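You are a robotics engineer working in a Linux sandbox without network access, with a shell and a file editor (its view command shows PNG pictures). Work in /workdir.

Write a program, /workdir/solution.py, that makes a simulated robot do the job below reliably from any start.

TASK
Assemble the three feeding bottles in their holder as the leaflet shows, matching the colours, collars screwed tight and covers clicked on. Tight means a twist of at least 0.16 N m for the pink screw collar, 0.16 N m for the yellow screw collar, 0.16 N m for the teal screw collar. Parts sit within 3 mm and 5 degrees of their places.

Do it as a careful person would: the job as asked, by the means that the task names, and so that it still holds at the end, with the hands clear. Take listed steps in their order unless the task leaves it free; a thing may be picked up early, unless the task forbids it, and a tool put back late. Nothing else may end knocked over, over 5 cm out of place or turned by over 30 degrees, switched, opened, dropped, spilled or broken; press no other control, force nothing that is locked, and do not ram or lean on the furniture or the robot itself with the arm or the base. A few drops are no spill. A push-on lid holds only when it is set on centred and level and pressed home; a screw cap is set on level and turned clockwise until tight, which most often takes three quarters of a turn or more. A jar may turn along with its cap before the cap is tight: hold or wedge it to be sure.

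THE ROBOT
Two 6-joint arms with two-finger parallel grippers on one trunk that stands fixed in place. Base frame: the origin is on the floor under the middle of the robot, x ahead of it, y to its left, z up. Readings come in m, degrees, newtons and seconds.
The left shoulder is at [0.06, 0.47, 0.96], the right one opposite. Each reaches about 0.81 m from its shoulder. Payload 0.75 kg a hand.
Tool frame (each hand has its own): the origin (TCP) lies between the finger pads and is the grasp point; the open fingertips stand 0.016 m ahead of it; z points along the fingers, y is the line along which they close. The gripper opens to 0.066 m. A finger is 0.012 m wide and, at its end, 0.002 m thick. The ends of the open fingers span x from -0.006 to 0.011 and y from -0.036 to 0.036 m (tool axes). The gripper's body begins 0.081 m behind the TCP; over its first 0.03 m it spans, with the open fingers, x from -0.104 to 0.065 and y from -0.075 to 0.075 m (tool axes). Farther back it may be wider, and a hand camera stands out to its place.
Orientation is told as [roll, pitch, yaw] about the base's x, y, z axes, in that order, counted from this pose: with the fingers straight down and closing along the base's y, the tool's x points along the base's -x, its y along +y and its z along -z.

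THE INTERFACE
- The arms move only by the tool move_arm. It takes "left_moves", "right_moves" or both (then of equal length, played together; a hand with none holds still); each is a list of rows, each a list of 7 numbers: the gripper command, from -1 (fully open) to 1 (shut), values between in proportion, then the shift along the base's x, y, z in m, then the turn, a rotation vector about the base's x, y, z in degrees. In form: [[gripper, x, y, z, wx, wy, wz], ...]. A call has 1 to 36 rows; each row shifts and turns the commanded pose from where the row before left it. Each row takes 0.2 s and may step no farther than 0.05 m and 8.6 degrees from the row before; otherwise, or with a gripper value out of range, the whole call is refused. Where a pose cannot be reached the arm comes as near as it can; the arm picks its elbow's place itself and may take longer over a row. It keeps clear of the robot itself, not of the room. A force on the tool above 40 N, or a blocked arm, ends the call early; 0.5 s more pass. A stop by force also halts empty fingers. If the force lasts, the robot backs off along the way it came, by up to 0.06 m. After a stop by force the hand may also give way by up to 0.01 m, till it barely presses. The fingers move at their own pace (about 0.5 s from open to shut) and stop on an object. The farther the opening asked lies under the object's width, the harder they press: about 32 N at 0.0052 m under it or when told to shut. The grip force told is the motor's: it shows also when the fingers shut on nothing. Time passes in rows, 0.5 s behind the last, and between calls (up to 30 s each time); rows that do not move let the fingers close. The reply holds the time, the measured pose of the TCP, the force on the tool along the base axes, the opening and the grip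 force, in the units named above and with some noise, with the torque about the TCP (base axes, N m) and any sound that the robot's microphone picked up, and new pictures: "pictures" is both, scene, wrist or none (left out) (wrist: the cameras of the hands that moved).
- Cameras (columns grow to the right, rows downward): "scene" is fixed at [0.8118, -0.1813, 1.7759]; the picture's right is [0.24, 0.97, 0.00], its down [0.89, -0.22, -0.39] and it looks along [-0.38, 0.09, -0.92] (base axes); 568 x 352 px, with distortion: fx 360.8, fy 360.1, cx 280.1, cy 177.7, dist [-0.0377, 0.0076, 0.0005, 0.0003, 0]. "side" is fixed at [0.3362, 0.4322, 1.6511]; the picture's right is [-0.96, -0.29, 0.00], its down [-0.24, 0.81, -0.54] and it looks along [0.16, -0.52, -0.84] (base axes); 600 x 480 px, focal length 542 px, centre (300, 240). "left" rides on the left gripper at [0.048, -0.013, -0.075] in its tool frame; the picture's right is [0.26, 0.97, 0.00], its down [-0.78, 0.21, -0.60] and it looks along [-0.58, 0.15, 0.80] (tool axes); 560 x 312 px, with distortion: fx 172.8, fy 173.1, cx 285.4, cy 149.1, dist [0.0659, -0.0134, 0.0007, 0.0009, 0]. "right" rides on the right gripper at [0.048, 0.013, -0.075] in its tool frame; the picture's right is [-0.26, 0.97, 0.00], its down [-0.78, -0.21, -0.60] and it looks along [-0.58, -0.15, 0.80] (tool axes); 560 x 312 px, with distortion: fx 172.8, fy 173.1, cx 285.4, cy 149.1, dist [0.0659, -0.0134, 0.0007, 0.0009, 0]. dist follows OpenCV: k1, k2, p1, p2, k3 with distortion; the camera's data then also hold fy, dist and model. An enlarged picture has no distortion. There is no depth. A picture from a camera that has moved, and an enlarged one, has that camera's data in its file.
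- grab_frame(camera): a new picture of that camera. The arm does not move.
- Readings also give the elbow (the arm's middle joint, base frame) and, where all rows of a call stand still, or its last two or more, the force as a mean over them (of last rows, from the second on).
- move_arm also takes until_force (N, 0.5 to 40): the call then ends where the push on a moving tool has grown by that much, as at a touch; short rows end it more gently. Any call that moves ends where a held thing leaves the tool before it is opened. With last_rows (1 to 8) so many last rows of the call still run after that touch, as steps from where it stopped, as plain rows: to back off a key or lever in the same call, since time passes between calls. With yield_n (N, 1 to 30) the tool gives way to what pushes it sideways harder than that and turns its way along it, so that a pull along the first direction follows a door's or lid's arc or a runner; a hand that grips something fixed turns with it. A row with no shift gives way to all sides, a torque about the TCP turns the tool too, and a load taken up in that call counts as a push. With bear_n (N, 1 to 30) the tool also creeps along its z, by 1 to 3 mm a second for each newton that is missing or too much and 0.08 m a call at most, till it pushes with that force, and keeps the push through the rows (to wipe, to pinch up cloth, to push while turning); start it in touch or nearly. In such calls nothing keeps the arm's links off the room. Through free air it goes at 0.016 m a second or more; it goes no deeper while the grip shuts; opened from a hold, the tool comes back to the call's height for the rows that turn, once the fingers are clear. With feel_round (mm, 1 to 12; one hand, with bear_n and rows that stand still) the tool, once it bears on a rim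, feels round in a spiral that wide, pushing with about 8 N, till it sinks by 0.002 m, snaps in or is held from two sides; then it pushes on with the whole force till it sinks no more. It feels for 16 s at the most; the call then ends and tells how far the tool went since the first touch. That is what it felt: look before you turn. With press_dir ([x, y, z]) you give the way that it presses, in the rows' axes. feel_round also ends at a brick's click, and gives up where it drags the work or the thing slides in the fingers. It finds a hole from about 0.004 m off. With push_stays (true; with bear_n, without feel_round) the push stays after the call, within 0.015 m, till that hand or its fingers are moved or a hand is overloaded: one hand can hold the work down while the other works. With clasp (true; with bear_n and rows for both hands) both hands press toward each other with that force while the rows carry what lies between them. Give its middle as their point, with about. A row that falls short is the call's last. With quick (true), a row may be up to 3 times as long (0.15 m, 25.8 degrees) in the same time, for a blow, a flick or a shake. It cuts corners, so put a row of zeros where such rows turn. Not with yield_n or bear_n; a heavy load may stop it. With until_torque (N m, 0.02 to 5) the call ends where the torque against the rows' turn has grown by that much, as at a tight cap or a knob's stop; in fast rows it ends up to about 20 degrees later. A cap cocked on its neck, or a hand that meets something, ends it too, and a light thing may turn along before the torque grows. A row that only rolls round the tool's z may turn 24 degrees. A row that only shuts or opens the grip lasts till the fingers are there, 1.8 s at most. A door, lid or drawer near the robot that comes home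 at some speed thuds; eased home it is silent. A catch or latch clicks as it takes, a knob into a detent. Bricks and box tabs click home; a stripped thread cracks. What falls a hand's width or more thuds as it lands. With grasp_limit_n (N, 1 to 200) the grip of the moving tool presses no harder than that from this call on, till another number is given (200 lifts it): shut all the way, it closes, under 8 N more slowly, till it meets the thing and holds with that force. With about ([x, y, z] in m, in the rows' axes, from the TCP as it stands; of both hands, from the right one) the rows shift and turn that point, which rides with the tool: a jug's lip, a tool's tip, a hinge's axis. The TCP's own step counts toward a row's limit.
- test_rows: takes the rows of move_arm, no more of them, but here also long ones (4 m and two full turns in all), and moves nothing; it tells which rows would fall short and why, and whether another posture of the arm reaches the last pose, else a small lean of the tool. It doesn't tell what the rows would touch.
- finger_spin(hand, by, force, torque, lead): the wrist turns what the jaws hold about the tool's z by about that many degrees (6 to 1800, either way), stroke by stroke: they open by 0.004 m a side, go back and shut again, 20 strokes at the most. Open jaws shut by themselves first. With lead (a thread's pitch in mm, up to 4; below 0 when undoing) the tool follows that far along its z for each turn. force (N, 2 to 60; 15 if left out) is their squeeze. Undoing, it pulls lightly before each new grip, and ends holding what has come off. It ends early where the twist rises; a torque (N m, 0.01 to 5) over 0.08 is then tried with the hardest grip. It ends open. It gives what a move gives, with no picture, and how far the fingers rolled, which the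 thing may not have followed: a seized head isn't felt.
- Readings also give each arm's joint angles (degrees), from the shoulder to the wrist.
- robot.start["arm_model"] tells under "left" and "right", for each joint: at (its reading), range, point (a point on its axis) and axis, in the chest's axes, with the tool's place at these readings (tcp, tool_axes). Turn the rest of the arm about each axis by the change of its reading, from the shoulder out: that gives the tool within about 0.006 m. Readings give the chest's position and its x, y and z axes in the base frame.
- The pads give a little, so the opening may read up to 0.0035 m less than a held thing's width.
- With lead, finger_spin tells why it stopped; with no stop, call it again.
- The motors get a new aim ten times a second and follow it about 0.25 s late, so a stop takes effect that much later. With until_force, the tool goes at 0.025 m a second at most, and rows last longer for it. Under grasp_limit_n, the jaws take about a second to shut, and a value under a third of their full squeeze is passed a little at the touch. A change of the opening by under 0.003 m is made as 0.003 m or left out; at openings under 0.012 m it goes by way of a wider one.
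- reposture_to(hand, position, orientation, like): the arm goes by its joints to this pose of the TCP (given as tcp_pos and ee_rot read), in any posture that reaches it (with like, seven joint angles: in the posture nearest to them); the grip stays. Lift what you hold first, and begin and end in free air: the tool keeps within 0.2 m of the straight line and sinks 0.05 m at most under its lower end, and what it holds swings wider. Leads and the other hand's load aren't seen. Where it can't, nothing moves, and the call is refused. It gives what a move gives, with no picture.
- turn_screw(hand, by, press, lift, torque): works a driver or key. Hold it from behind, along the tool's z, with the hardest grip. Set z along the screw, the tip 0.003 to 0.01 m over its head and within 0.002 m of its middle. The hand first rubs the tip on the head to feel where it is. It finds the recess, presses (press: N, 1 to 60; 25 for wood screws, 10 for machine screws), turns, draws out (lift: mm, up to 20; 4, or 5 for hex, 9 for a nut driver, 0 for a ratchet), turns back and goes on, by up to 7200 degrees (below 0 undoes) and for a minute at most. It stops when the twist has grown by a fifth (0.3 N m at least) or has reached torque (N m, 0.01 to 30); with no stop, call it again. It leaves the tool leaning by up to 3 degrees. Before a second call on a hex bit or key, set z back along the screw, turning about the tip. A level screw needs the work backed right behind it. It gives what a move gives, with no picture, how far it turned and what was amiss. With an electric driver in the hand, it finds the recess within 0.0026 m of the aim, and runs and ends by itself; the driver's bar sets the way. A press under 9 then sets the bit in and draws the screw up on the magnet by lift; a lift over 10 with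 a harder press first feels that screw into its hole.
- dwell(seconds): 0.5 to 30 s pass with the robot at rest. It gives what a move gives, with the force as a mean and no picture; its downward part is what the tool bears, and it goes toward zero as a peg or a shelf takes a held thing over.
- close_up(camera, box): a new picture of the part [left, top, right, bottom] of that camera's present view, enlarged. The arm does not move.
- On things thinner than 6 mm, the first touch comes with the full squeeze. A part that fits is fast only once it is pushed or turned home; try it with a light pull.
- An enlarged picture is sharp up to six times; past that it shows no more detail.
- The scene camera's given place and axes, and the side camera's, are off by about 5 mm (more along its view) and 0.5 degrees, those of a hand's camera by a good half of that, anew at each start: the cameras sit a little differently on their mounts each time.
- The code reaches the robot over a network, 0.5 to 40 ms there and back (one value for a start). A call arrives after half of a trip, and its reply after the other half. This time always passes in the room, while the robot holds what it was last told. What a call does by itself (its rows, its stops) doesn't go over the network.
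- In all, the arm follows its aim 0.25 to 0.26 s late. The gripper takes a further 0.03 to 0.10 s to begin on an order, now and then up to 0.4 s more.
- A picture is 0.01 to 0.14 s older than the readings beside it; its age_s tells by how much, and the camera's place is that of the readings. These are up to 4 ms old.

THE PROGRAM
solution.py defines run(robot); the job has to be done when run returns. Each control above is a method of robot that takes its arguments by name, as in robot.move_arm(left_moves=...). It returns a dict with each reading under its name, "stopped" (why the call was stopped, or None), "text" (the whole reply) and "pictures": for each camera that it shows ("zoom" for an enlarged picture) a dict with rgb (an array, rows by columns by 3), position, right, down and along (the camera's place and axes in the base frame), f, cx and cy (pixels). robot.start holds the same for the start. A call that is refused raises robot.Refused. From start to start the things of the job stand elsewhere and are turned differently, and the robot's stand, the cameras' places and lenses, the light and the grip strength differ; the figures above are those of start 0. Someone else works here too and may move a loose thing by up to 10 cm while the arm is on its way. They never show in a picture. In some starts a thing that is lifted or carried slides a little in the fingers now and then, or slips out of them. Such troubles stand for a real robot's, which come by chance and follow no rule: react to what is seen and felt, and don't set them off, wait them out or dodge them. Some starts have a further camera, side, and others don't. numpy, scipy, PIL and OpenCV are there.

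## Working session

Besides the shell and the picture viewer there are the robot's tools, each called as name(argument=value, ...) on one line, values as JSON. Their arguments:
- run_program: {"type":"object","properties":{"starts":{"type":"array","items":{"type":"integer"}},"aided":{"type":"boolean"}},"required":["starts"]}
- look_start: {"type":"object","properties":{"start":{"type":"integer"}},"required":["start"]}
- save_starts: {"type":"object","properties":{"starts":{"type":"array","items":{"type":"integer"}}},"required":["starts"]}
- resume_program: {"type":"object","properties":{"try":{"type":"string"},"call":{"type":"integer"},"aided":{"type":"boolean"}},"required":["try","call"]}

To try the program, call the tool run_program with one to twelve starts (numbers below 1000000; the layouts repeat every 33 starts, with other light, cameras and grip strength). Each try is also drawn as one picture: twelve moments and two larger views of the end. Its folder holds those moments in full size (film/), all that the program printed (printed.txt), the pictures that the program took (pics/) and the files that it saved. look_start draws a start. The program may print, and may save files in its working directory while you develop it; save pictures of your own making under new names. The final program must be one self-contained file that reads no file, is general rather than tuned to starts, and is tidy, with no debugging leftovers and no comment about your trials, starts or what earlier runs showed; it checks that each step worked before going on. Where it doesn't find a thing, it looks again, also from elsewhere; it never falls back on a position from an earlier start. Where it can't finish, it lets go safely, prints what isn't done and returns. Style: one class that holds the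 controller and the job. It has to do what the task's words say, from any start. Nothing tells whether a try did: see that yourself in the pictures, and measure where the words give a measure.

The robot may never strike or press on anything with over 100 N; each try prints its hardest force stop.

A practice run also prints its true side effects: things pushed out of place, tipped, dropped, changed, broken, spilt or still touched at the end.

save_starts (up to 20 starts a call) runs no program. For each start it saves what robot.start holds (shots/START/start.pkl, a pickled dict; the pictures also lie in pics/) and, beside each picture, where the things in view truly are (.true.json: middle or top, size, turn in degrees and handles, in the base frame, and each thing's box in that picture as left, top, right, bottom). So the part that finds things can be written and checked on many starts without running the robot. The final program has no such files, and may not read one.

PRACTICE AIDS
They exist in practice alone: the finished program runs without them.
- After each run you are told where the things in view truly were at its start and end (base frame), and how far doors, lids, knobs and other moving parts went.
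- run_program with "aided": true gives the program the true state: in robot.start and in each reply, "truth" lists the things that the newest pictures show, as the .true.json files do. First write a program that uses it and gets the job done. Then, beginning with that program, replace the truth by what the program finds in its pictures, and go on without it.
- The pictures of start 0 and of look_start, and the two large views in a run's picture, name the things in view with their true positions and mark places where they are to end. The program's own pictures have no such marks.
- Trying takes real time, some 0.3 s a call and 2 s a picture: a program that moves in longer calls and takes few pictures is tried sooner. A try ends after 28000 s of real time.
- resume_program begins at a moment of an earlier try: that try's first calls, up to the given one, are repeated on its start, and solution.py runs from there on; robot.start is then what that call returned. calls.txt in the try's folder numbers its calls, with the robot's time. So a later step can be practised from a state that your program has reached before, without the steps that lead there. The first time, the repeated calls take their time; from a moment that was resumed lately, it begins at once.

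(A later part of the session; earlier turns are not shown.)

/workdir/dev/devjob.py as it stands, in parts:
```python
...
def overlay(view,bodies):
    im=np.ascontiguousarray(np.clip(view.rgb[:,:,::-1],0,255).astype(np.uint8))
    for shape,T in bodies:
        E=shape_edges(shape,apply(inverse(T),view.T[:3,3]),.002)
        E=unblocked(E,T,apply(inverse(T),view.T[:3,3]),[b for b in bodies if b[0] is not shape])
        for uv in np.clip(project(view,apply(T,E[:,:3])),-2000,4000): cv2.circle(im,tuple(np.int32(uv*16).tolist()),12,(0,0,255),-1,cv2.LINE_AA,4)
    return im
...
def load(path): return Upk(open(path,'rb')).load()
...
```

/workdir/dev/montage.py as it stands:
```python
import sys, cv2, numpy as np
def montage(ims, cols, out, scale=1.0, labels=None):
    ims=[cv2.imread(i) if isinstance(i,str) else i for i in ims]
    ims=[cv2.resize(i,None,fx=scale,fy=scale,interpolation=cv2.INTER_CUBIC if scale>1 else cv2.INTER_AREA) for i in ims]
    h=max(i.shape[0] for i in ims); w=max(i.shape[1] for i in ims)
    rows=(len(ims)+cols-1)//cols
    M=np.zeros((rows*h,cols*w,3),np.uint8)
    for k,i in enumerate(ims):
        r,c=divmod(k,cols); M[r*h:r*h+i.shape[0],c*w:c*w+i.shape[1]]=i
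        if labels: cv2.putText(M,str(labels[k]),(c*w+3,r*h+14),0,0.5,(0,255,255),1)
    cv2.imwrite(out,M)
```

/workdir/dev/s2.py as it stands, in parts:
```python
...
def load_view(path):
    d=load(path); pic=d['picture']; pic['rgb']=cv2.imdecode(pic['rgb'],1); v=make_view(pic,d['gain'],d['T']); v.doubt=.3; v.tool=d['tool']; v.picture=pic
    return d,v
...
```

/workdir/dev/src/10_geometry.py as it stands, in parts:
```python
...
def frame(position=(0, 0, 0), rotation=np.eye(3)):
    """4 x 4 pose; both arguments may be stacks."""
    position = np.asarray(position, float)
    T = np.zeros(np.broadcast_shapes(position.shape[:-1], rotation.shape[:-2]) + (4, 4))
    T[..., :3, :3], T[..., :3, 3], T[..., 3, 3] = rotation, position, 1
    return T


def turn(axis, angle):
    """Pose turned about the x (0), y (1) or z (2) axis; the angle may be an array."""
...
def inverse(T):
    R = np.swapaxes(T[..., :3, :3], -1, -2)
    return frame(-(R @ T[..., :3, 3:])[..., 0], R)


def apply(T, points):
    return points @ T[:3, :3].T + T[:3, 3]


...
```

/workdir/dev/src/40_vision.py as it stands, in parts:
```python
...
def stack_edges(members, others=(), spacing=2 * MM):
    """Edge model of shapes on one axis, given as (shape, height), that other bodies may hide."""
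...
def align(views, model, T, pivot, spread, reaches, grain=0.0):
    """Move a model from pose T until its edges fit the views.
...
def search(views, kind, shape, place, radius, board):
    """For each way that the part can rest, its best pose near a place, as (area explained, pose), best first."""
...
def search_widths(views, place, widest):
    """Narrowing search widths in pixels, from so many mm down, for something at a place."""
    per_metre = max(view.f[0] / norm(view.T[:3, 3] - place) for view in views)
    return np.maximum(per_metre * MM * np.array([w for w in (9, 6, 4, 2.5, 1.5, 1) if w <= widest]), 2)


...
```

View /workdir/dev/v/m.png

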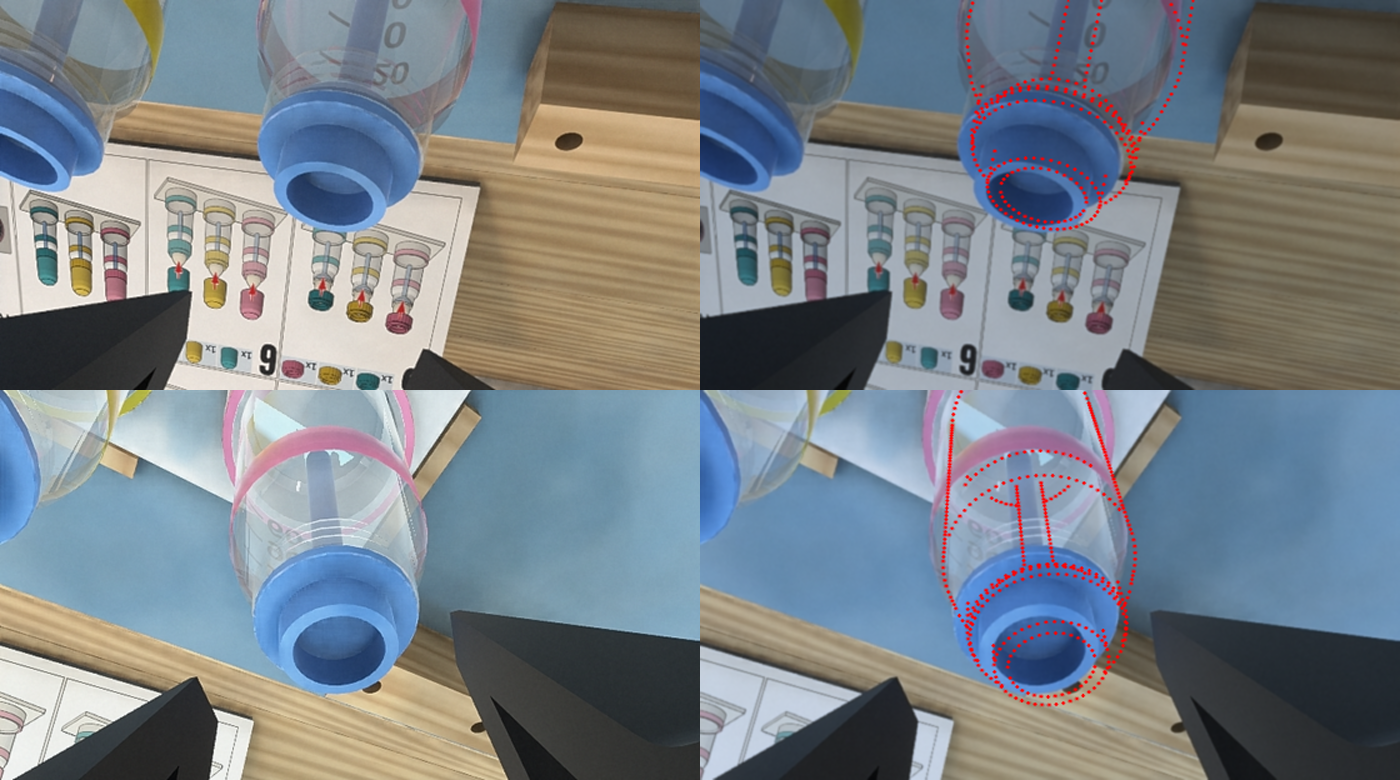

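```bash
cd /workdir/dev; grep -n "bottle\|stack pink" ../runs/026_start137/log.txt | sed -n '1,60p' | grep -B3 -A1 "seated" | cut -c1-150; cat > x2.py <<'EOF'
from s2 import *
from montage import montage
ims=[]
for f in sorted(glob.glob('../runs/026_start137/v/*stack_pink.pkl'))[-8:]:
    d,v=load_view(f); place=d['prior']; mem=[(s,(T[2,3]-d['bodies'][0][1][2,3])) for s,T in d['bodies']]
    held=glob.glob(f[:-14]+'inspect_*.pkl')+glob.glob(f[:-14]+'seated_tube.pkl'); others=load(held[0])['bodies'] if held else []
    best=None
    for h in range(9):
        T=place@turn(2,h*np.pi/4)@turn(1,2.5*DEG*(h>0))
        fit=align([v],stack_edges(mem,others),T,np.zeros(3),[.002]*3+[.04]*3,search_widths([v],apply(T,UP*.1),4),.25*MM)
        if best is None or fit.support>best.support: best=fit
    print(f[-19:],'%.2f %d'%(best.support,best.count),(apply(inverse(d['board']),best.T[:3,3])*1e3).round(1),np.degrees(best.T[:2,2]).round(1))
    ims.append(overlay(v,[(s,best.T@frame(UP*h)) for s,h in mem]))
montage(ims[-6:],3,'v/m.png',.85)
EOF
python x2.py
```

```text
26:  62   109  inspect bottle d [ 0.2 -0.5  0.   0.5  0.9  0. ] 1.00 0.87 in hand [0.6 0.4 7. ] axis [-0.874  0.003 -0.485]
28:  64   111  inspect bottle d [ 0.5  0.2  0.1  0.4 -0.  -0. ] 1.00 0.87 in hand [0.3 0.8 7.1] axis [-0.877 -0.002 -0.481]
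31:  66   113  inspect bottle d [-0.3  0.   0.1 -0.7 -0.3 -0. ] 1.00 0.90 in hand [0.4 0.7 6.7] axis [-0.871  0.002 -0.492]
35:  71   118  seated bottle d [-0.4 -0.7 -1.4  0.   0.5  0. ] 0.40 0.92 at [ 23.3 -81.1   7. ] tilt 0.5
36:  71   118  ===== bottle 2 real 238 cpu 25
--
43:  83   144  inspect bottle d [ 1.2 -0.6 -0.8 -0.2  0.3 -0. ] 1.00 0.89 in hand [ 0.7 -0.4 10. ] axis [-0.657  0.029 -0.754]
45:  85   145  inspect bottle d [ 0.3 -0.2 -0.2  0.1  0.2 -0. ] 1.00 0.92 in hand [ 0.6 -0.6 10.4] axis [-0.659  0.028 -0.751]
48:  87   147  inspect bottle d [-0.  -0.   0.3 -0.1 -0.6 -0. ] 1.00 0.91 in hand [ 0.6 -0.6 10.1] axis [-0.652  0.028 -0.758]
52:  91   151  seated bottle d [ 0.2 -0.6 -3.8 -0.3  1.3 -0. ] 0.58 0.81 at [22.3 -1.3  5.4] tilt 1.3
53:  91   151  ===== bottle 1 real 307 cpu 27
--
65: 111   180  inspect bottle d [-0.2 -0.9  0.4 -0.4 -0.9 -0. ] 1.00 0.85 in hand [4.5 0.2 6.2] axis [-0.851  0.008 -0.525]
66: 111   180  stack pink d [ 0.   0.5  0.8  0.   0.  -0. ] 104.00 0.91 at [25.3 80.5  9.8] tilt 0.0
68: 115   184  stack pink d [ 0.   0.5  0.4 -0.   0.   0. ] 64.00 0.75 at [25.4 81.   9.4] tilt 0.0
69: 115   184  seated bottle d [-0.8 -0.6 -0.3  0.5 -1.5  0. ] 0.47 0.76 at [25.9 80.9  9.1] tilt 1.6
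70: 115   184  ===== bottle 0 real 376 cpu 29
0111_stack_pink.pkl 0.89 101 [25.8 80.7  9.5] [-0.  1.]
0115_stack_pink.pkl 0.76 64 [25.3 81.3  9.1] [-1.4  1.3]
0193_stack_pink.pkl 0.76 52 [24.9 80.1  9.5] [ 0.1 -2.4]
0195_stack_pink.pkl 0.69 115 [25.  78.9  9.1] [-1.5 -1.8]
0198_stack_pink.pkl 0.76 149 [25.4 78.4  8.9] [-1.4 -1.2]
0201_stack_pink.pkl 0.85 73 [23.9 79.2  9.3] [ 0.3 -2. ]
0220_stack_pink.pkl 0.79 185 [25.2 78.9  8.4] [-1.6 -2.4]
0233_stack_pink.pkl 0.41 35 [25.  80.   9.1] [-1.7 -1.7]
```

View /workdir/dev/v/m.png

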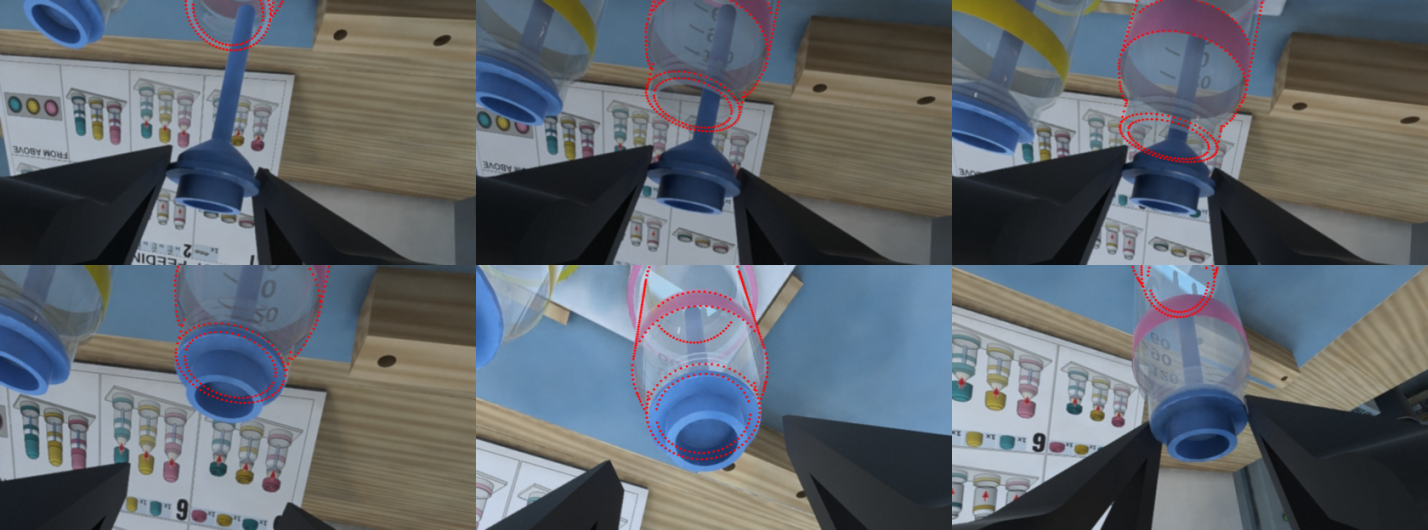

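```bash
cd /workdir/runs; sed -n '194,203p;338,374p' 026_start139/log.txt | cut -c1-170; echo; sed -n '143,152p;322,342p' 026_start143/log.txt | cut -c1-170
```

```text
 318   430  stack yellow d [-0.1  0.4 -0.3  0.  -0.   0. ] 113.00 0.41 at [24.6  2.   8.7] tilt 0.0
 318   430  down [ 2.  -0.8  6.6] [-11.7, -7.3, 3.5]
 319   431  relaxed 10.380
 322   433  inspect teat d [-1.  -1.6  0.3  0.9 -0.8 -0.1] 0.97 0.92 in hand [ 0.4  0.5 10.6] axis [-0.499 -0.017 -0.866]
 322   433  stack yellow d [ 0.6 -0.1  0.1 -0.  -0.1  0. ] 191.00 0.75 at [25.3  1.9  9.1] tilt 0.1
 324   435  lined [-0.343 -0.236  0.802  0.167 -0.356 -0.363]
 327   438  dipped [-0.8 -0.2 -1.9 -0.1  0.4  0.2] [-10.2, -4.7, 2.4]
 329   439  hooked [ 0.7  0.  -0.1  0.  -0.9 -1.4] [-2.5, -3.3, 2.6]
 329   439  MISHAP a pose is out of reach @ advance:2005 seat:1840 move_line:1115 move_through:1121
 329   439  ===== teat 2 real 1033 cpu 65
 647   802  ===== collar 2 real 2432 cpu 88
 647   802  plan right 0.409 True 47.200 40.000
 650   814  locate collar d [ 0.1 -3.2  1.3 -0.3  0.5 -0. ] 0.83 0.99 at [-109.    19.1   12.1] tilt 0.1
 652   815  locate collar d [ 0.4  0.2 -0.2  0.  -0.1  0. ] 0.78 1.00 at [-108.6   19.4   12. ] tilt 0.1
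 655   819  gripped 46.600 16.200 [1.  1.9 0.1]
 658   821  inspect collar d [-0.5  2.6 -0.   0.1  0.1 -0. ] 1.00 0.96 in hand [1.1 0.7 9.3] axis [-0.642  0.014 -0.766]
 658   821  seat cost 2 [40. 40.]
 660   825  inspect collar d [ 0.2  0.1 -0.1 -0.   0.1  0. ] 1.00 0.91 in hand [1.  0.7 9.5] axis [-0.643  0.014 -0.766]
 660   825  stack yellow d [-0.1  1.4  1.8  0.1  0.  -0. ] 158.00 0.90 at [24.8  1.5 10.8] tilt 0.1
 660   825  audit teat 0.516 0.962
 662   827  inspect collar d [-0.1 -0.1 -0.   0.   0.  -0. ] 1.00 0.97 in hand [1.1 0.7 9.4] axis [-0.643  0.013 -0.766]
 662   827  stack yellow d [-0.5 -0.4  1.8  0.   0.   0. ] 281.00 0.87 at [24.3  0.9 10.8] tilt 0.0
 663   828  lined [-0.122  0.231  0.923 -0.108  0.097  0.011]
 665   830  inspect collar d [-0. -0.  0.  0. -0.  0.] 1.00 0.98 in hand [1.1 0.7 9.4] axis [-0.643  0.013 -0.766]
 665   830  stack yellow d [-0.2 -1.7 -0.1 -0.  -0.   0. ] 116.00 0.89 at [24.3 -0.8  8.9] tilt 0.0
 665   830  down [0.2 0.2 8.6] [3.0, 2.5, 2.9]
 668   832  stack yellow d [-0.3  0.5  0.6  0.1  0.  -0. ] 96.00 0.72 at [23.9 -0.1  9.6] tilt 0.1
 668   832  seated collar d [ 0.8  0.2  0.6 -0.1  0.  -0. ] 0.52 0.96 at [ 24.7  -0.2 111.9] tilt 0.1
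 668   832  ===== collar 2 real 2492 cpu 89
 668   832  strokes right 25.000 0.000 8.011 [-0.604  0.797  0.   ] 45.000
 670   834  stack yellow d [-0.1 -1.   1.5  0.   0.1  0. ] 270.00 0.82 at [24.7 -0.9 10.5] tilt 0.1
 675   838  stack yellow d [ 0.2  0.1  1.3  0.  -0.   0. ] 258.00 0.88 at [25.3 -0.9 10.3] tilt 0.0
 679   842  leaning [-2.6 -2.9 -0.1  0.1  1.  -0.4] [10.6, 8.2, 12.3]
 680   843  stroke 0.000 25.000 [-5.  -3.5 -0.   0.9  2.2 -0.9] [-1.9, -6.1, 12.8] [0.15]
 685   848  stack yellow d [-0.1  1.   1.6  0.1  0.1 -0. ] 267.00 0.88 at [25.1  0.2 10.6] tilt 0.1
 687   850  leaning [-1.2 -2.3 -1.   0.3  0.4 -0.4] [9.3, 6.7, 13.3]
 688   852  stroke 0.000 25.000 [-3.6 -4.1 -1.   1.2  1.8 -1.1] [-3.8, -7.2, 14.5] [0.13]
 693   856  stack yellow d [ 0.3  0.8  0.3 -0.  -0.  -0. ] 93.00 0.34 at [25.5  0.8  9.3] tilt 0.0
 696   859  MISHAP the fingers do not meet the collar @ advance:1993 screw:1922 stroke:1874
 696   859  ===== collar 2 real 2603 cpu 90
 702   869  track 0.614 [-0.695  0.436 -0.    -0.     0.     0.043]
 717   869  surveyed 4 of 4 pcov:t1/q0.88 tcov:t1/q0.87 ycov:t0/q0.79 tcol:t1/q0.78
 717   869  strokes right 25.000 0.000 8.011 [-0.604  0.797  0.   ] 45.000
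 719   880  stack yellow d [ 0.2  1.2  0.9 -0.   0.   0. ] 122.00 0.40 at [25.2  1.2  9.9] tilt 0.0
 724   884  stack yellow d [-0.   0.3  0.9  0.   0.  -0. ] 84.00 0.34 at [25.1  1.7  9.9] tilt 0.0
 727   886  MISHAP the fingers do not meet the collar @ advance:1993 screw:1922 stroke:1874
 727   886  ===== collar 2 real 2649 cpu 94

 227   302  stack pink d [ 1.1  1.3 -0.9 -0.  -0.   0. ] 193.00 0.73 at [25.5 81.   8.1] tilt 0.1
 227   302  down [-2.5 -1.5  7.5] [-7.6, -11.9, 2.0]
 228   304  relaxed 13.816
 231   306  inspect teat d [-2.6 -1.   1.2 -0.7  1.1 -0. ] 0.97 0.96 in hand [3.3 1.5 6.4] axis [-0.532  0.008 -0.847]
 231   306  stack pink d [ 0.5 -1.7  0.3  0.   0.  -0. ] 212.00 0.87 at [25.9 79.4  9.3] tilt 0.0
 231   306  lined [-0.   0.8  1.2 -0.8  1.1 -0.3]
 232   307  dipped [-0.3  0.8  1.7  0.2 -0.2  0.3] [6.9, 12.4, -1.9]
 234   309  hooked [-0.4  0.5  1.9  1.7 -0.8  2.6] [-3.8, -5.9, -2.3]
 234   309  MISHAP a pose is out of reach @ advance:2005 seat:1840 move_line:1115 move_through:1121
 234   309  ===== teat 3 real 654 cpu 50
 564   691  inspect collar d [-0.  -0.   0.  -0.1  0.1  0. ] 1.00 0.96 in hand [-1.5  1.3  8. ] axis [-0.341  0.004 -0.94 ]
 564   691  stack teal d [-0.1 -0.1  1.2 -0.2  0.   0. ] 229.00 0.65 at [ 23.5 -81.   10.2] tilt 0.2
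 565   692  lined [-0.14  -0.529 -0.143  0.276 -0.17  -0.202]
 567   694  inspect collar d [-0.3 -0.3  0.3  0.5 -0.2 -0. ] 1.00 0.90 in hand [-1.1  1.2  7.6] axis [-0.333  0.    -0.943]
 567   694  stack teal d [-0.2 -0.7 -2.3  0.1  0.1  0. ] 100.00 0.62 at [ 23.2 -80.9   6.7] tilt 0.1
 567   694  down [-1.6 -0.9  8.9] [2.5, 2.1, 6.0]
 570   698  stack teal d [-0.7  0.4  0.7 -0.  -0.1  0. ] 151.00 0.77 at [ 22.8 -80.9   9.7] tilt 0.1
 570   698  seated collar d [ 1.1  0.4 -1.  -0.1  0.1  0. ] 0.52 0.94 at [ 23.6 -80.4 110.4] tilt 0.1
 570   698  ===== collar 2 real 2052 cpu 78
 570   698  strokes right 100.000 -15.000 1.861 [-0.664  0.748  0.   ] 25.000
 572   701  stack teal d [-1.9 -0.8 -0.6 -0.1 -0.  -0. ] 308.00 0.83 at [ 23.1 -81.    8.4] tilt 0.1
 577   705  stack teal d [-0.4 -0.1 -0.3 -0.2 -0.  -0. ] 273.00 0.86 at [ 22.7 -81.2   8.7] tilt 0.2
 580   708  leaning [-0.4 -1.7 -1.3 -1.1 -0.7  0.7] [4.2, 4.2, 17.0]
 581   712  stroke 0.000 115.000 [-5.2  3.  -0.9 -2.   3.  -0.7] [-2.5, -6.5, 10.3] [0.14]
 585   718  MISHAP stopped in row 15 (right hand): the force on the tool passed its limit at 40 N (the readings are from after the stop); the commanded pose is now the m 
 585   718  ===== collar 2 real 2151 cpu 79
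 592   729  track 0.572 [-0.445  0.757  0.     0.     0.     0.042]
 602   729  surveyed 4 of 4 pcov:t1/q0.91 ycov:t1/q0.88 tcov:t1/q0.84 pcol:t1/q0.73
 602   729  strokes right 100.000 -15.000 1.861 [-0.664  0.748  0.   ] 25.000
 604   739  stack teal d [-3.1 -0.9  0.1 -0.  -0.1  0. ] 245.00 0.69 at [ 22.1 -80.9   9.1] tilt 0.1
 609   742  stack teal d [-0.1 -0.2  0.7 -0.1 -0.   0. ] 223.00 0.68 at [ 21.9 -81.2   9.7] tilt 0.1
```

```bash
cd /workdir/runs; awk '$1>=675 && $1<=697' 026_start139/calls.log | cut -c1-210; echo; awk '$1>=578 && $1<=587' 026_start143/calls.log | cut -c1-230; grep -n "strokes" 026_start139/log.txt | head -5; cd ../dev;  python -c "
from montage import *
import glob
R='../runs/026_start139/v/'
fs=[glob.glob(R+'%04d_stack*.jpg'%n)[0] for n in (675,685,693,724)]+[glob.glob('../runs/026_start143/v/%04d_stack*.jpg'%n)[0] for n in (577,604)]
montage(fs,3,'v/m.png',.85,[f[-34:] for f in fs])"
```

```text
676 move_arm r 1 g-0.73 [-3.1 -1.4 -2.2 -0.8  0.3 -0.2] {} t 838.9 [600.9 -37.9 883.7] [-2.0, -47.3, 28.5] F [3.2 2.3 2. ] M [ 0.13 -0.06  0.05] gap 57.6 0.1  right joints allow a turn about the tool's z of: [1
677 move_arm r 1 g-0.73 [-2.   0.1  1.1 -0.5  0.1  0.1] {} t 839.6 [598.  -37.6 880.7] [-2.7, -46.6, 29.2] F [2.7 2.5 0.6] M [ 0.14 -0.05  0.05] gap 57.6 0.0  right joints allow a turn about the tool's z of: [1
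678 move_arm r 1 g1.00 [0. 0. 0. 0. 0. 0.] {'grasp_limit_n': 200} t 841.1 [597.1 -37.6 880.4] [-3.0, -46.5, 29.3] F [2.9 2.8 2. ] M [ 0.22 -0.06  0.04] gap 46.3 33.1  right joints allow a turn about the tool's 
679 move_arm r 1 g1.00 [-10.2  -7.6 -31.9  -1.8   4.1  -1.3] {} t 841.8 [594.7 -40.6 880.3] [-2.2, -45.7, 28.3] F [10.6  8.2 12.3] M [ 0.13 -0.39 -0.01] gap 46.3 32.8  right joints allow a turn about the tool's
680 move_arm r 4 g1.00 [ -4.1  10.2  -4.6   0.5   1.4 -24.8] {} t 843.4 [592.9 -36.9 879.4] [-0.4, -44.1, 1.9] F [-1.9 -6.1 12.8] M [ 0.14 -0.31  0.15] gap 46.3 32.9  right joints allow a turn about the tool's 
681 move_arm r 2 g1.00 [11.3 -0.3 49.2  1.1 -4.3  0.5] {} t 844.3 [592.  -36.3 880.2] [-1.1, -44.4, 2.3] F [ 2.6  1.8 -0.6] M [ 0.25 -0.14  0.08] gap 46.3 32.7  right joints allow a turn about the tool's z of: 
682 move_arm r 1 g-0.67 [0. 0. 0. 0. 0. 0.] {} t 845.6 [592.1 -36.6 880.1] [-1.5, -44.4, 2.8] F [6.7 7.3 0. ] M [ 0.06  0.04 -0.05] gap 55.2 0.1  right joints allow a turn about the tool's z of: [110.0, -230.0]
683 move_arm r 1 g-0.67 [ 8.3  2.6 18.6  1.4 -3.5  1.3] {} t 846.3 [598.4 -34.1 885.3] [-1.6, -46.8, 4.3] F [10.5 12.4 -2.3] M [-0.04  0.12 -0.11] gap 55.2 0.0  right joints allow a turn about the tool's z of: 
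684 move_arm r 4 g-0.67 [-0.3 -3.9 -3.5 -0.7 -1.  24.5] {} t 847.8 [599.2 -37.7 883.9] [-0.7, -47.2, 28.2] F [ 7.2  8.7 -1.7] M [-0.06  0.01 -0.03] gap 55.2 0.1  right joints allow a turn about the tool's z of:
686 move_arm r 1 g1.00 [0. 0. 0. 0. 0. 0.] {'grasp_limit_n': 200} t 849.5 [599. -38. 884.] [-0.4, -47.0, 27.8] F [ 6.   5.1 -0.1] M [0.01 0.05 0.01] gap 46.8 32.6  right joints allow a turn about the tool's z o
687 move_arm r 2 g1.00 [-12.4  -9.5 -61.6  -3.5   6.   -1.2] {} t 850.5 [597.8 -40.3 883. ] [0.2, -46.8, 27.0] F [ 9.3  6.7 13.3] M [ 0.13 -0.44  0.15] gap 46.8 33.1  right joints allow a turn about the tool's 
688 move_arm r 4 g1.00 [ -4.7   9.5  -4.1   0.7   1.3 -24.9] {} t 851.9 [595.1 -38.1 881.9] [2.7, -44.8, 0.0] F [-3.8 -7.2 14.5] M [ 0.12 -0.16  0.13] gap 46.8 32.7  right joints allow a turn about the tool's z
689 move_arm r 2 g1.00 [11.9 -0.3 47.8  1.6 -4.5  0.4] {} t 852.9 [594.1 -37.1 882.8] [2.1, -45.2, 0.4] F [1.8 1.6 1.2] M [0.1  0.04 0.02] gap 46.8 32.8  right joints allow a turn about the tool's z of: [110.0,
690 move_arm r 1 g-0.67 [0. 0. 0. 0. 0. 0.] {} t 854.1 [595.  -37.9 883.4] [1.7, -45.5, 0.7] F [-0.1  0.6  0. ] M [ 0.14 -0.06  0.07] gap 54.7 0.0  right joints allow a turn about the tool's z of: [110.0, -230.
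691 move_arm r 1 g-0.67 [  2.4   3.6 -17.9  -3.   -0.7   1.2] {} t 854.8 [596.4 -34.8 874.7] [-1.4, -46.3, 3.8] F [ -9.1 -10.6   0.9] M [ 0.19 -0.01  0.06] gap 54.7 0.0  right joints allow a turn about the tool
692 move_arm r 4 g-0.67 [ 4.9 -1.  40.7  1.5 -3.2 24.7] {} t 856.3 [600.7 -33.9 886.1] [-0.7, -47.0, 28.3] F [ 9.1  9.9 -2.4] M [-0.14  0.09 -0.07] gap 54.7 0.0  right joints allow a turn about the tool's z of:
694 move_arm r 1 g-0.67 [-2.6 -1.2 -4.1 -0.9 -0.7  0.1] {} t 857.2 [599.9 -37.6 882.3] [-2.2, -47.4, 29.7] F [ 9.8  8.8 -2.3] M [-0.06  0.14 -0.08] gap 54.7 0.1  right joints allow a turn about the tool's z of:
695 move_arm r 1 g-0.67 [-1.3  1.  -1.5  0.   0.1 -0.2] {} t 857.9 [599.  -36.4 882.5] [-2.0, -47.5, 29.5] F [ 7.6  8.1 -2.7] M [-0.03  0.07 -0.07] gap 54.7 0.0  right joints allow a turn about the tool's z of:
696 move_arm r 1 g1.00 [0. 0. 0. 0. 0. 0.] {'grasp_limit_n': 200} t 859.0 [597.7 -36.8 881.9] [-2.3, -47.1, 29.5] F [ 5.   4.6 -2.8] M [-0.09  0.1  -0.05] gap 0.0 26.2  right joints allow a turn about the tool'
697 move_arm l 1 g-0.73 [ 0.9 -1.3 19.6  0.4 -1.   0.3] {} t 859.8 [ 203.3  609.4 1061.2] [-0.9, -9.2, 46.0] F [-0.6  1.4 -2.6] M [ 0.14 -0.07 -0.02] gap 57.8 0.1  left joints allow a turn about the tool's z of

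578 move_arm r 1 g-0.73 [ 4.   1.9 30.7  2.  -2.2 -0.1] {} t 705.9 [508.7 -74.4 878.6] [-0.9, -23.3, 101.2] F [ 2.8  1.3 -3. ] M [-0.14  0.11  0.08] gap 56.8 0.1  right joints allow a turn about the tool's z of: [240.0, -100.0]
579 move_arm r 1 g1.00 [0. 0. 0. 0. 0. 0.] {'grasp_limit_n': 200} t 707.3 [509.  -74.3 880.1] [-1.0, -23.4, 101.2] F [-0.7 -0.8  0.2] M [-0.05  0.   -0.06] gap 46.9 28.7  right joints allow a turn about the tool's z of: [240.0, -1
580 move_arm r 2 g1.00 [ -4.9 -15.1 -47.9  -5.6   2.3   0.7] {} t 708.2 [508.7 -76.  878.9] [-1.5, -22.2, 102.1] F [ 4.2  4.2 17. ] M [ 0.17  0.26 -0.01] gap 46.9 28.4  right joints allow a turn about the tool's z of: [240.0, -100
581 move_arm r 17 g1.00 [ -15.5   19.2    3.8    0.3   -4.7 -116.5] {} t 712.1 [500.7 -65.6 884.2] [-3.6, -24.4, -13.5] F [-2.5 -6.5 10.3] M [ 0.39 -0.21  0.14] gap 46.9 29.4  right joints allow a turn about the tool's z of: [100.
582 move_arm r 1 g1.00 [10.3  3.8 36.1 -1.4 -2.3  0.1] {} t 712.9 [502.2 -60.3 896.3] [-6.7, -24.5, -12.2] F [ -8.6 -10.3  -2.2] M [0.22 0.02 0.03] gap 46.9 29.3  right joints allow a turn about the tool's z of: [110.0, -240.0]
583 move_arm r 1 g-0.67 [0. 0. 0. 0. 0. 0.] {} t 713.8 [503.2 -61.2 898.2] [-7.0, -24.9, -12.1] F [-4.5 -4.6 -0.3] M [0.   0.05 0.  ] gap 54.8 0.1  right joints allow a turn about the tool's z of: [110.0, -240.0]
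584 move_arm r 2 g-0.67 [ 4.2 -6.4  0.4  6.2 -4.2  0.9] {} t 714.7 [505.1 -62.8 901.1] [0.4, -27.7, -13.6] F [2.4 7.1 9.9] M [-0.32  0.25 -0.12] gap 55.1 0.9  right joints allow a turn about the tool's z of: [100.0, -240.0]
585 move_arm r 15 g-0.67 [  1.3 -12.8 -49.6  -5.4   5.3 114.1] {} t 718.2 [516.4 -78.7 875.8] [-2.3, -24.1, 85.1] F [ 6.3  4.1 -0.8] M [-0.06  0.13  0.07] gap 54.8 0.1 stopped in row 15 (right hand): the force on the tool passed i
586 move_arm l 1 g-0.73 [-0.9 -3.4 17.2 -0.2 -0.9  0.5] {} t 718.9 [ 198.4  605.  1057.4] [-1.6, -7.7, 46.3] F [ 2.3  0.6 -2.8] M [ 0.16 -0.06  0.  ] gap 58.4 0.0  left joints allow a turn about the tool's z of: [170.0, -170.0] | 
587 move_arm r 1 g-0.67 [ 0.2  0.7  1.3  0.2 -0.3 -0. ] {} t 719.7 [516.8 -77.9 877.5] [-2.6, -24.3, 85.2] F [ 6.2  3.7 -1.7] M [-0.08  0.09  0.05] gap 54.8 0.1  right joints allow a turn about the tool's z of: [230.0, -110.0] | s
287: 472   592  strokes left -10.000 -65.000 4.382 [ 0.631  0.776 -0.   ] 45.000
328: 606   760  strokes left -20.000 -60.000 2.559 [-0.631 -0.776  0.   ] 45.000
357: 668   832  strokes right 25.000 0.000 8.011 [-0.604  0.797  0.   ] 45.000
370: 717   869  strokes right 25.000 0.000 8.011 [-0.604  0.797  0.   ] 45.000
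377: 749   898  strokes right 25.000 0.000 8.011 [-0.604  0.797  0.   ] 45.000
```

View /workdir/dev/v/m.png

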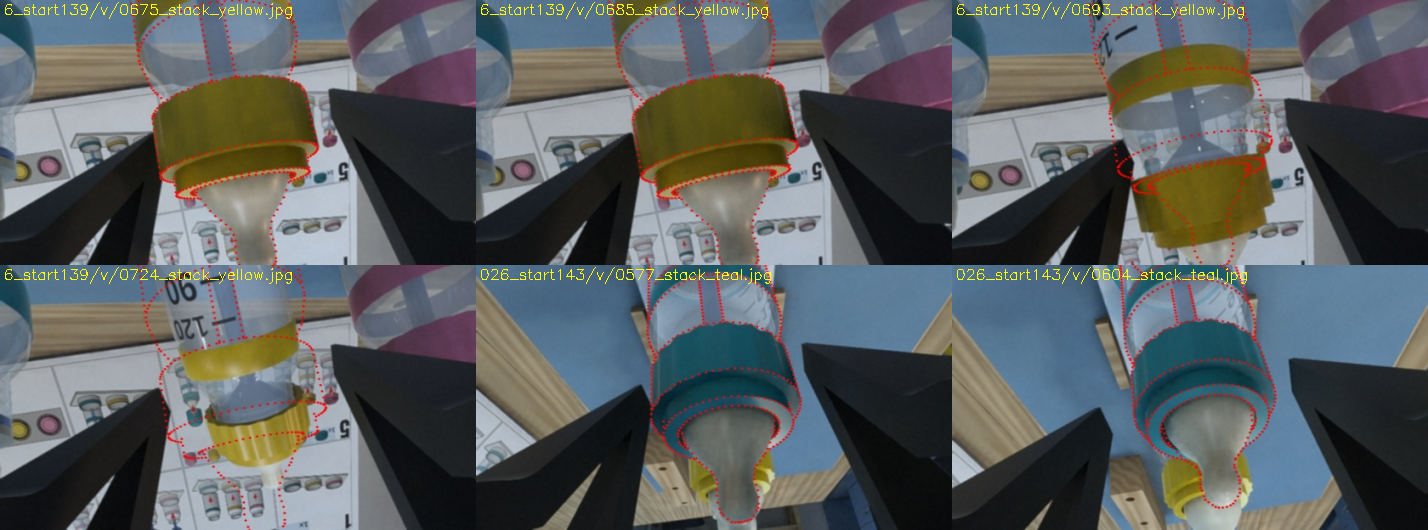

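```bash
cd /workdir/dev; cat > x3.py <<'EOF'
import re,sys,numpy as np
np.set_printoptions(precision=1,suppress=True,linewidth=200)
def rows(run):
    cmd={}
    for l in open('../runs/%s/calls.log'%run):
        if ' move_arm ' not in l: continue
        w=l.split(); b=re.findall(r'\[([^\]]*)\]',l); f=lambda s:np.array(s.replace(',',' ').split(),float)
        d,p,r,F,M=[f(x) for x in b[:5]]; h=w[2]
        if h not in cmd: cmd[h]=None
        if cmd[h] is None or 'commanded pose is now' in l: cmd[h]=p.copy()
        else: cmd[h]=cmd[h]+d[:3]
        yield int(w[0]),h,w[4],d,cmd[h].copy(),p,r,F,M,float(re.search(r'gap (\S+)',l)[1])
if __name__=='__main__':
  for n,h,g,d,c,p,r,F,M,gap in rows(sys.argv[1]):
    if int(sys.argv[2])<=n<=int(sys.argv[3]): print(n,h,g,'cmd-meas',c-p,'at',p,r,'F',F)
EOF
python x3.py 026_start143 569 585; echo; python x3.py 026_start139 671 696
```

```text
569 r g-0.73 cmd-meas [ 3.2  2.7 31.9] at [502.8 -80.2 918.5] [ -1.7 -19.9  46.2] F [-0.9 -1.2 -3.8]
571 r g-0.73 cmd-meas [0.9 2.4 1.3] at [511.8 -83.1 918.5] [  1.  -24.3 100.4] F [2.3 1.9 2.8]
573 r g-0.73 cmd-meas [-1.1  4.4 27.3] at [513.7 -81.  907.6] [ -0.6 -23.4 100.7] F [12.5  8.3  0.2]
574 r g-0.73 cmd-meas [ 0.   4.2 27.4] at [509.2 -79.8 903.8] [ -0.6 -23.  100.9] F [11.3  7.5 -0.3]
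575 r g-0.73 cmd-meas [0.3 4.4 1.2] at [505.5 -76.3 876.1] [ -0.2 -23.5 100.9] F [3.  1.5 2.4]
576 r g-0.73 cmd-meas [2.4 5.1 6.3] at [508.5 -75.1 876.8] [ -0.7 -23.1 101. ] F [-10.5  -7.3  -0.4]
578 r g-0.73 cmd-meas [ 6.2  6.3 35.2] at [508.7 -74.4 878.6] [ -0.9 -23.3 101.2] F [ 2.8  1.3 -3. ]
579 r g1.00 cmd-meas [ 5.9  6.2 33.7] at [509.  -74.3 880.1] [ -1.  -23.4 101.2] F [-0.7 -0.8  0.2]
580 r g1.00 cmd-meas [  1.3  -7.2 -13. ] at [508.7 -76.  878.9] [ -1.5 -22.2 102.1] F [ 4.2  4.2 17. ]
581 r g1.00 cmd-meas [ -6.2   1.6 -14.5] at [500.7 -65.6 884.2] [ -3.6 -24.4 -13.5] F [-2.5 -6.5 10.3]
582 r g1.00 cmd-meas [2.6 0.1 9.5] at [502.2 -60.3 896.3] [ -6.7 -24.5 -12.2] F [ -8.6 -10.3  -2.2]
583 r g-0.67 cmd-meas [1.6 1.  7.6] at [503.2 -61.2 898.2] [ -7.  -24.9 -12.1] F [-4.5 -4.6 -0.3]
584 r g-0.67 cmd-meas [ 3.9 -3.8  5.1] at [505.1 -62.8 901.1] [  0.4 -27.7 -13.6] F [2.4 7.1 9.9]
585 r g-0.67 cmd-meas [0. 0. 0.] at [516.4 -78.7 875.8] [ -2.3 -24.1  85.1] F [ 6.3  4.1 -0.8]

671 r g-0.73 cmd-meas [4.6 1.3 7.2] at [588.6 -43.6 904.7] [ -2.1 -47.3  29.2] F [-4.1 -3.2  1.7]
672 r g-0.73 cmd-meas [ 5.6  1.8 10.8] at [588.8 -42.6 903.7] [ -2.  -47.4  29.6] F [-6.3 -4.3  0. ]
673 r g-0.73 cmd-meas [ 7.1  1.9 10.9] at [596.5 -39.3 882.3] [ -2.5 -47.2  29.5] F [-6.5 -7.4  2. ]
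674 r g-0.73 cmd-meas [ 5.5  0.4 10.4] at [599.6 -36.5 883.5] [ -2.  -47.1  28.9] F [-7.3 -6.3  0.3]
676 r g-0.73 cmd-meas [1.1 0.4 8. ] at [600.9 -37.9 883.7] [ -2.  -47.3  28.5] F [3.2 2.3 2. ]
677 r g-0.73 cmd-meas [ 2.   0.2 12.1] at [598.  -37.6 880.7] [ -2.7 -46.6  29.2] F [2.7 2.5 0.6]
678 r g1.00 cmd-meas [ 2.9  0.2 12.4] at [597.1 -37.6 880.4] [ -3.  -46.5  29.3] F [2.9 2.8 2. ]
679 r g1.00 cmd-meas [ -4.9  -4.4 -19.4] at [594.7 -40.6 880.3] [ -2.2 -45.7  28.3] F [10.6  8.2 12.3]
680 r g1.00 cmd-meas [ -7.2   2.1 -23.1] at [592.9 -36.9 879.4] [ -0.4 -44.1   1.9] F [-1.9 -6.1 12.8]
681 r g1.00 cmd-meas [ 5.   1.2 25.3] at [592.  -36.3 880.2] [ -1.1 -44.4   2.3] F [ 2.6  1.8 -0.6]
682 r g-0.67 cmd-meas [ 4.9  1.5 25.4] at [592.1 -36.6 880.1] [ -1.5 -44.4   2.8] F [6.7 7.3 0. ]
683 r g-0.67 cmd-meas [ 6.9  1.6 38.8] at [598.4 -34.1 885.3] [ -1.6 -46.8   4.3] F [10.5 12.4 -2.3]
684 r g-0.67 cmd-meas [ 5.8  1.3 36.7] at [599.2 -37.7 883.9] [ -0.7 -47.2  28.2] F [ 7.2  8.7 -1.7]
686 r g1.00 cmd-meas [ 6.   1.6 36.6] at [599. -38. 884.] [ -0.4 -47.   27.8] F [ 6.   5.1 -0.1]
687 r g1.00 cmd-meas [ -5.2  -5.6 -24. ] at [597.8 -40.3 883. ] [  0.2 -46.8  27. ] F [ 9.3  6.7 13.3]
688 r g1.00 cmd-meas [ -7.2   1.7 -27. ] at [595.1 -38.1 881.9] [  2.7 -44.8   0. ] F [-3.8 -7.2 14.5]
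689 r g1.00 cmd-meas [ 5.7  0.4 19.9] at [594.1 -37.1 882.8] [  2.1 -45.2   0.4] F [1.8 1.6 1.2]
690 r g-0.67 cmd-meas [ 4.8  1.2 19.3] at [595.  -37.9 883.4] [  1.7 -45.5   0.7] F [-0.1  0.6  0. ]
691 r g-0.67 cmd-meas [ 5.8  1.7 10.1] at [596.4 -34.8 874.7] [ -1.4 -46.3   3.8] F [ -9.1 -10.6   0.9]
692 r g-0.67 cmd-meas [ 6.4 -0.2 39.4] at [600.7 -33.9 886.1] [ -0.7 -47.   28.3] F [ 9.1  9.9 -2.4]
694 r g-0.67 cmd-meas [ 4.6  2.3 39.1] at [599.9 -37.6 882.3] [ -2.2 -47.4  29.7] F [ 9.8  8.8 -2.3]
695 r g-0.67 cmd-meas [ 4.2  2.1 37.4] at [599.  -36.4 882.5] [ -2.  -47.5  29.5] F [ 7.6  8.1 -2.7]
696 r g1.00 cmd-meas [ 5.5  2.5 38. ] at [597.7 -36.8 881.9] [ -2.3 -47.1  29.5] F [ 5.   4.6 -2.8]
```

```bash
cd /workdir/dev; cat > x4.py <<'EOF'
from x3 import *
import glob,os
for run in sorted(glob.glob('../runs/02[36]_*')):
    run=os.path.basename(run); L=open('../runs/%s/log.txt'%run).read().split('\n'); R={r[0]:r for r in rows(run)}; out=[]
    lean=None
    for l in L:
        w=l.split()
        if len(w)>2 and w[2]=='leaning': n0=int(w[0])
        if len(w)>2 and w[2]=='stroke':
            n=int(w[0]); e=np.array(re.findall(r'\[([^\]]*)\]',l)[0].split(),float); k=n+1+(float(w[3])>0)
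            if k not in R or n0-1 not in R: continue
            z0=R[n0-1][5][2]
            out.append('%s%.0f:e%.0f/%.0f z%+.0f%+.0f'%('W' if float(w[3]) else '',float(w[4]),np.hypot(*e[:2]),np.hypot(*e[3:5]),R[n][5][2]-z0,R[k+1][5][2]-z0))
    print(run[-3:],' '.join(o for o in out if abs(int(re.search(r'([+-]\d+)$',o)[1]))>4 or float(re.search(r'/(\d+)',o)[1])>3.5),'of',len(out))
EOF
python x4.py
```

```text
116 105:e9/3 z-5+12 90:e7/3 z+10+21 90:e6/2 z+11+20 90:e6/2 z+11+22 90:e5/2 z+11+20 90:e6/2 z+11+20 90:e5/2 z+11+18 90:e5/2 z+11+19 90:e8/2 z+12+16 of 24
118 120:e7/3 z+5+15 120:e6/3 z+5+13 120:e5/3 z+4+11 120:e6/3 z+5+13 120:e6/3 z+5+11 120:e5/3 z+5+12 120:e7/3 z+5+13 120:e6/3 z+5+14 120:e6/3 z+4+12 120:e6/3 z+4+14 120:e6/3 z+5+13 120:e8/3 z+5+10 120:e5/4 z+5+17 120:e6/3 z+6+12 120:e6/3 z+6+14 120:e6/3 z+6+14 120:e5/3 z+5+13 120:e5/3 z+6+10 of 21
119 120:e6/4 z-1+13 120:e7/2 z-1+5 120:e4/3 z-1+5 120:e6/3 z-2+6 120:e5/2 z-2+5 120:e6/3 z-1+6 70:e6/1 z+0+5 70:e6/2 z-0+5 70:e5/1 z-1+6 115:e6/3 z+2+11 115:e5/3 z+2+9 115:e6/3 z+2+8 115:e6/3 z+2+9 115:e5/2 z+2+9 115:e6/2 z+2+11 115:e6/3 z+2+10 of 26
120 120:e7/3 z-5+5 W45:e5/1 z+0+5 of 24
121 100:e5/3 z+5+21 100:e6/2 z+4+10 100:e5/2 z+5+12 100:e5/2 z+5+12 100:e4/2 z+5+12 100:e5/2 z+4+10 100:e6/2 z+5+11 W30:e4/2 z+1+6 120:e5/4 z-0+11 120:e4/3 z-0+7 120:e4/3 z-1+7 120:e5/3 z-1+8 120:e6/3 z+0+9 120:e5/3 z-0+8 120:e7/2 z+0+8 120:e4/2 z-0+6 120:e8/3 z+0+8 120:e6/3 z-0+8 120:e6/2 z+0+6 120:e6/2 z+1+7 of 23
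122 105:e8/4 z+9+17 105:e7/3 z+8+14 105:e7/3 z+10+16 105:e6/3 z+9+16 105:e7/3 z+10+13 105:e7/3 z+9+11 105:e5/3 z+9+15 W35:e4/2 z+4+8 95:e7/2 z-1+8 95:e4/2 z+0+9 95:e5/2 z-0+9 95:e3/2 z-0+7 95:e4/2 z+0+6 95:e4/1 z+0+7 95:e4/2 z+0+9 120:e4/3 z+0+13 120:e6/3 z+0+7 120:e4/2 z-0+6 120:e3/3 z-1+6 of 24
123 100:e7/3 z-2+15 100:e8/2 z-2+6 100:e6/2 z-3+6 100:e7/3 z-3+8 100:e5/2 z-2+6 100:e5/2 z-2+8 120:e6/2 z-0+7 of 22
124 120:e4/4 z-2+7 120:e7/3 z-2+5 115:e7/3 z-6+6 of 22
137  of 0
139 55:e6/2 z+2+12 55:e6/1 z+1+8 55:e5/1 z+2+8 55:e5/2 z+1+8 55:e5/1 z+2+6 55:e5/2 z+2+5 55:e4/1 z+1+12 55:e5/2 z+1+7 W40:e4/1 z+2+11 of 17
140 85:e3/2 z+8+20 85:e3/2 z+8+17 85:e6/2 z+9+14 85:e1/1 z+8+11 85:e6/2 z+8+19 85:e2/2 z+8+16 85:e1/2 z+8+16 85:e3/2 z+8+17 85:e4/2 z+9+19 120:e5/4 z+7+21 120:e4/2 z+7+15 120:e2/2 z+7+15 120:e5/3 z+7+14 120:e3/3 z+7+17 120:e3/3 z+7+15 W38:e3/1 z+6+7 of 25
141 70:e6/2 z+5+19 70:e5/2 z+5+12 70:e4/2 z+5+8 70:e3/2 z+4+10 70:e4/2 z+4+16 70:e6/2 z+6+17 70:e7/2 z+5+8 70:e6/2 z+5+13 W25:e4/2 z+4+6 90:e10/2 z-8-5 90:e9/2 z-4+6 90:e8/2 z-6+10 120:e11/3 z-5+12 120:e7/3 z-5+5 of 27
142 120:e4/3 z+0+11 120:e9/3 z+1+13 120:e6/3 z+0+9 120:e4/3 z-0+7 120:e4/3 z+0+9 120:e4/3 z+0+9 W25:e2/1 z+2+6 120:e4/3 z-2+6 120:e6/3 z-2+8 120:e6/3 z-2+7 120:e5/2 z-1+5 120:e6/3 z-2+6 of 21
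143 70:e4/2 z+1+11 70:e4/2 z+0+13 70:e6/2 z+0+7 70:e3/2 z-0+7 70:e5/2 z-1+9 70:e5/2 z-2+5 70:e2/2 z-0+5 70:e4/2 z+0+6 70:e5/2 z-1+10 70:e4/2 z-2+9 115:e6/4 z+4+18 115:e4/2 z+4+8 115:e4/3 z+4+10 115:e5/3 z+4+10 115:e6/3 z+5+12 115:e8/3 z+5+9 115:e1/2 z+4+10 W42:e4/2 z+4+6 120:e7/4 z+0+16 120:e8/3 z-0+12 120:e5/3 z-1+11 120:e4/3 z+0+10 120:e6/3 z-0+11 120:e3/4 z-1+14 of 26
144 110:e5/3 z-13-5 110:e6/2 z-13-7 110:e6/3 z-13-5 110:e7/2 z-12-7 W38:e4/3 z-4+6 105:e8/4 z-2+6 105:e9/2 z-1+12 105:e10/3 z-1+5 W28:e3/1 z+1+8 120:e10/3 z-1+11 120:e7/3 z-2+6 120:e6/2 z-2+6 120:e7/2 z-1+7 120:e8/3 z-1+7 of 23
145 80:e4/3 z+8+22 80:e5/2 z+8+13 80:e4/2 z+7+14 80:e4/2 z+8+14 80:e4/2 z+7+12 80:e4/3 z+7+20 80:e5/2 z+8+13 80:e5/3 z+7+15 80:e6/2 z+7+11 W45:e3/1 z+5+14 40:e3/2 z+3+6 40:e3/2 z+4+8 40:e3/2 z+4+11 40:e3/2 z+4+10 40:e3/2 z+4+8 40:e3/2 z+4+5 40:e5/2 z+4+6 40:e4/2 z+4+6 40:e4/2 z+4+5 40:e4/2 z+4+6 40:e3/2 z+3+9 W25:e5/2 z+4+6 100:e4/3 z+1+15 100:e4/2 z+2+10 100:e5/2 z+2+7 100:e3/2 z+2+7 100:e5/2 z+1+10 100:e4/2 z+1+9 100:e4/2 z+2+9 W32:e4/1 z+2+5 of 38
146 105:e7/2 z+1+8 105:e9/3 z+1+8 105:e7/2 z+1+8 105:e6/2 z+1+8 105:e9/2 z+2+6 105:e9/3 z+2+10 105:e7/3 z-0+6 105:e7/2 z+0+9 120:e6/3 z-0+7 120:e7/2 z-1+7 120:e6/3 z-1+6 120:e5/2 z-1+5 120:e6/2 z-1+5 120:e6/3 z-0+5 of 23
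147 120:e8/3 z+4+17 120:e9/3 z+4+12 120:e9/3 z+4+16 120:e7/3 z+2+12 120:e9/3 z+4+13 120:e7/3 z+4+14 75:e7/3 z+4+16 75:e7/2 z+4+17 75:e5/2 z+3+7 75:e8/2 z+4+17 75:e5/2 z+4+15 75:e6/2 z+3+15 75:e6/2 z-1+6 75:e7/2 z-0+7 75:e6/2 z+4+16 75:e6/2 z-1+8 W28:e4/2 z+0+8 120:e10/3 z-18-6 120:e8/3 z-17-7 120:e8/2 z-18-8 120:e11/3 z-18-9 of 25
```

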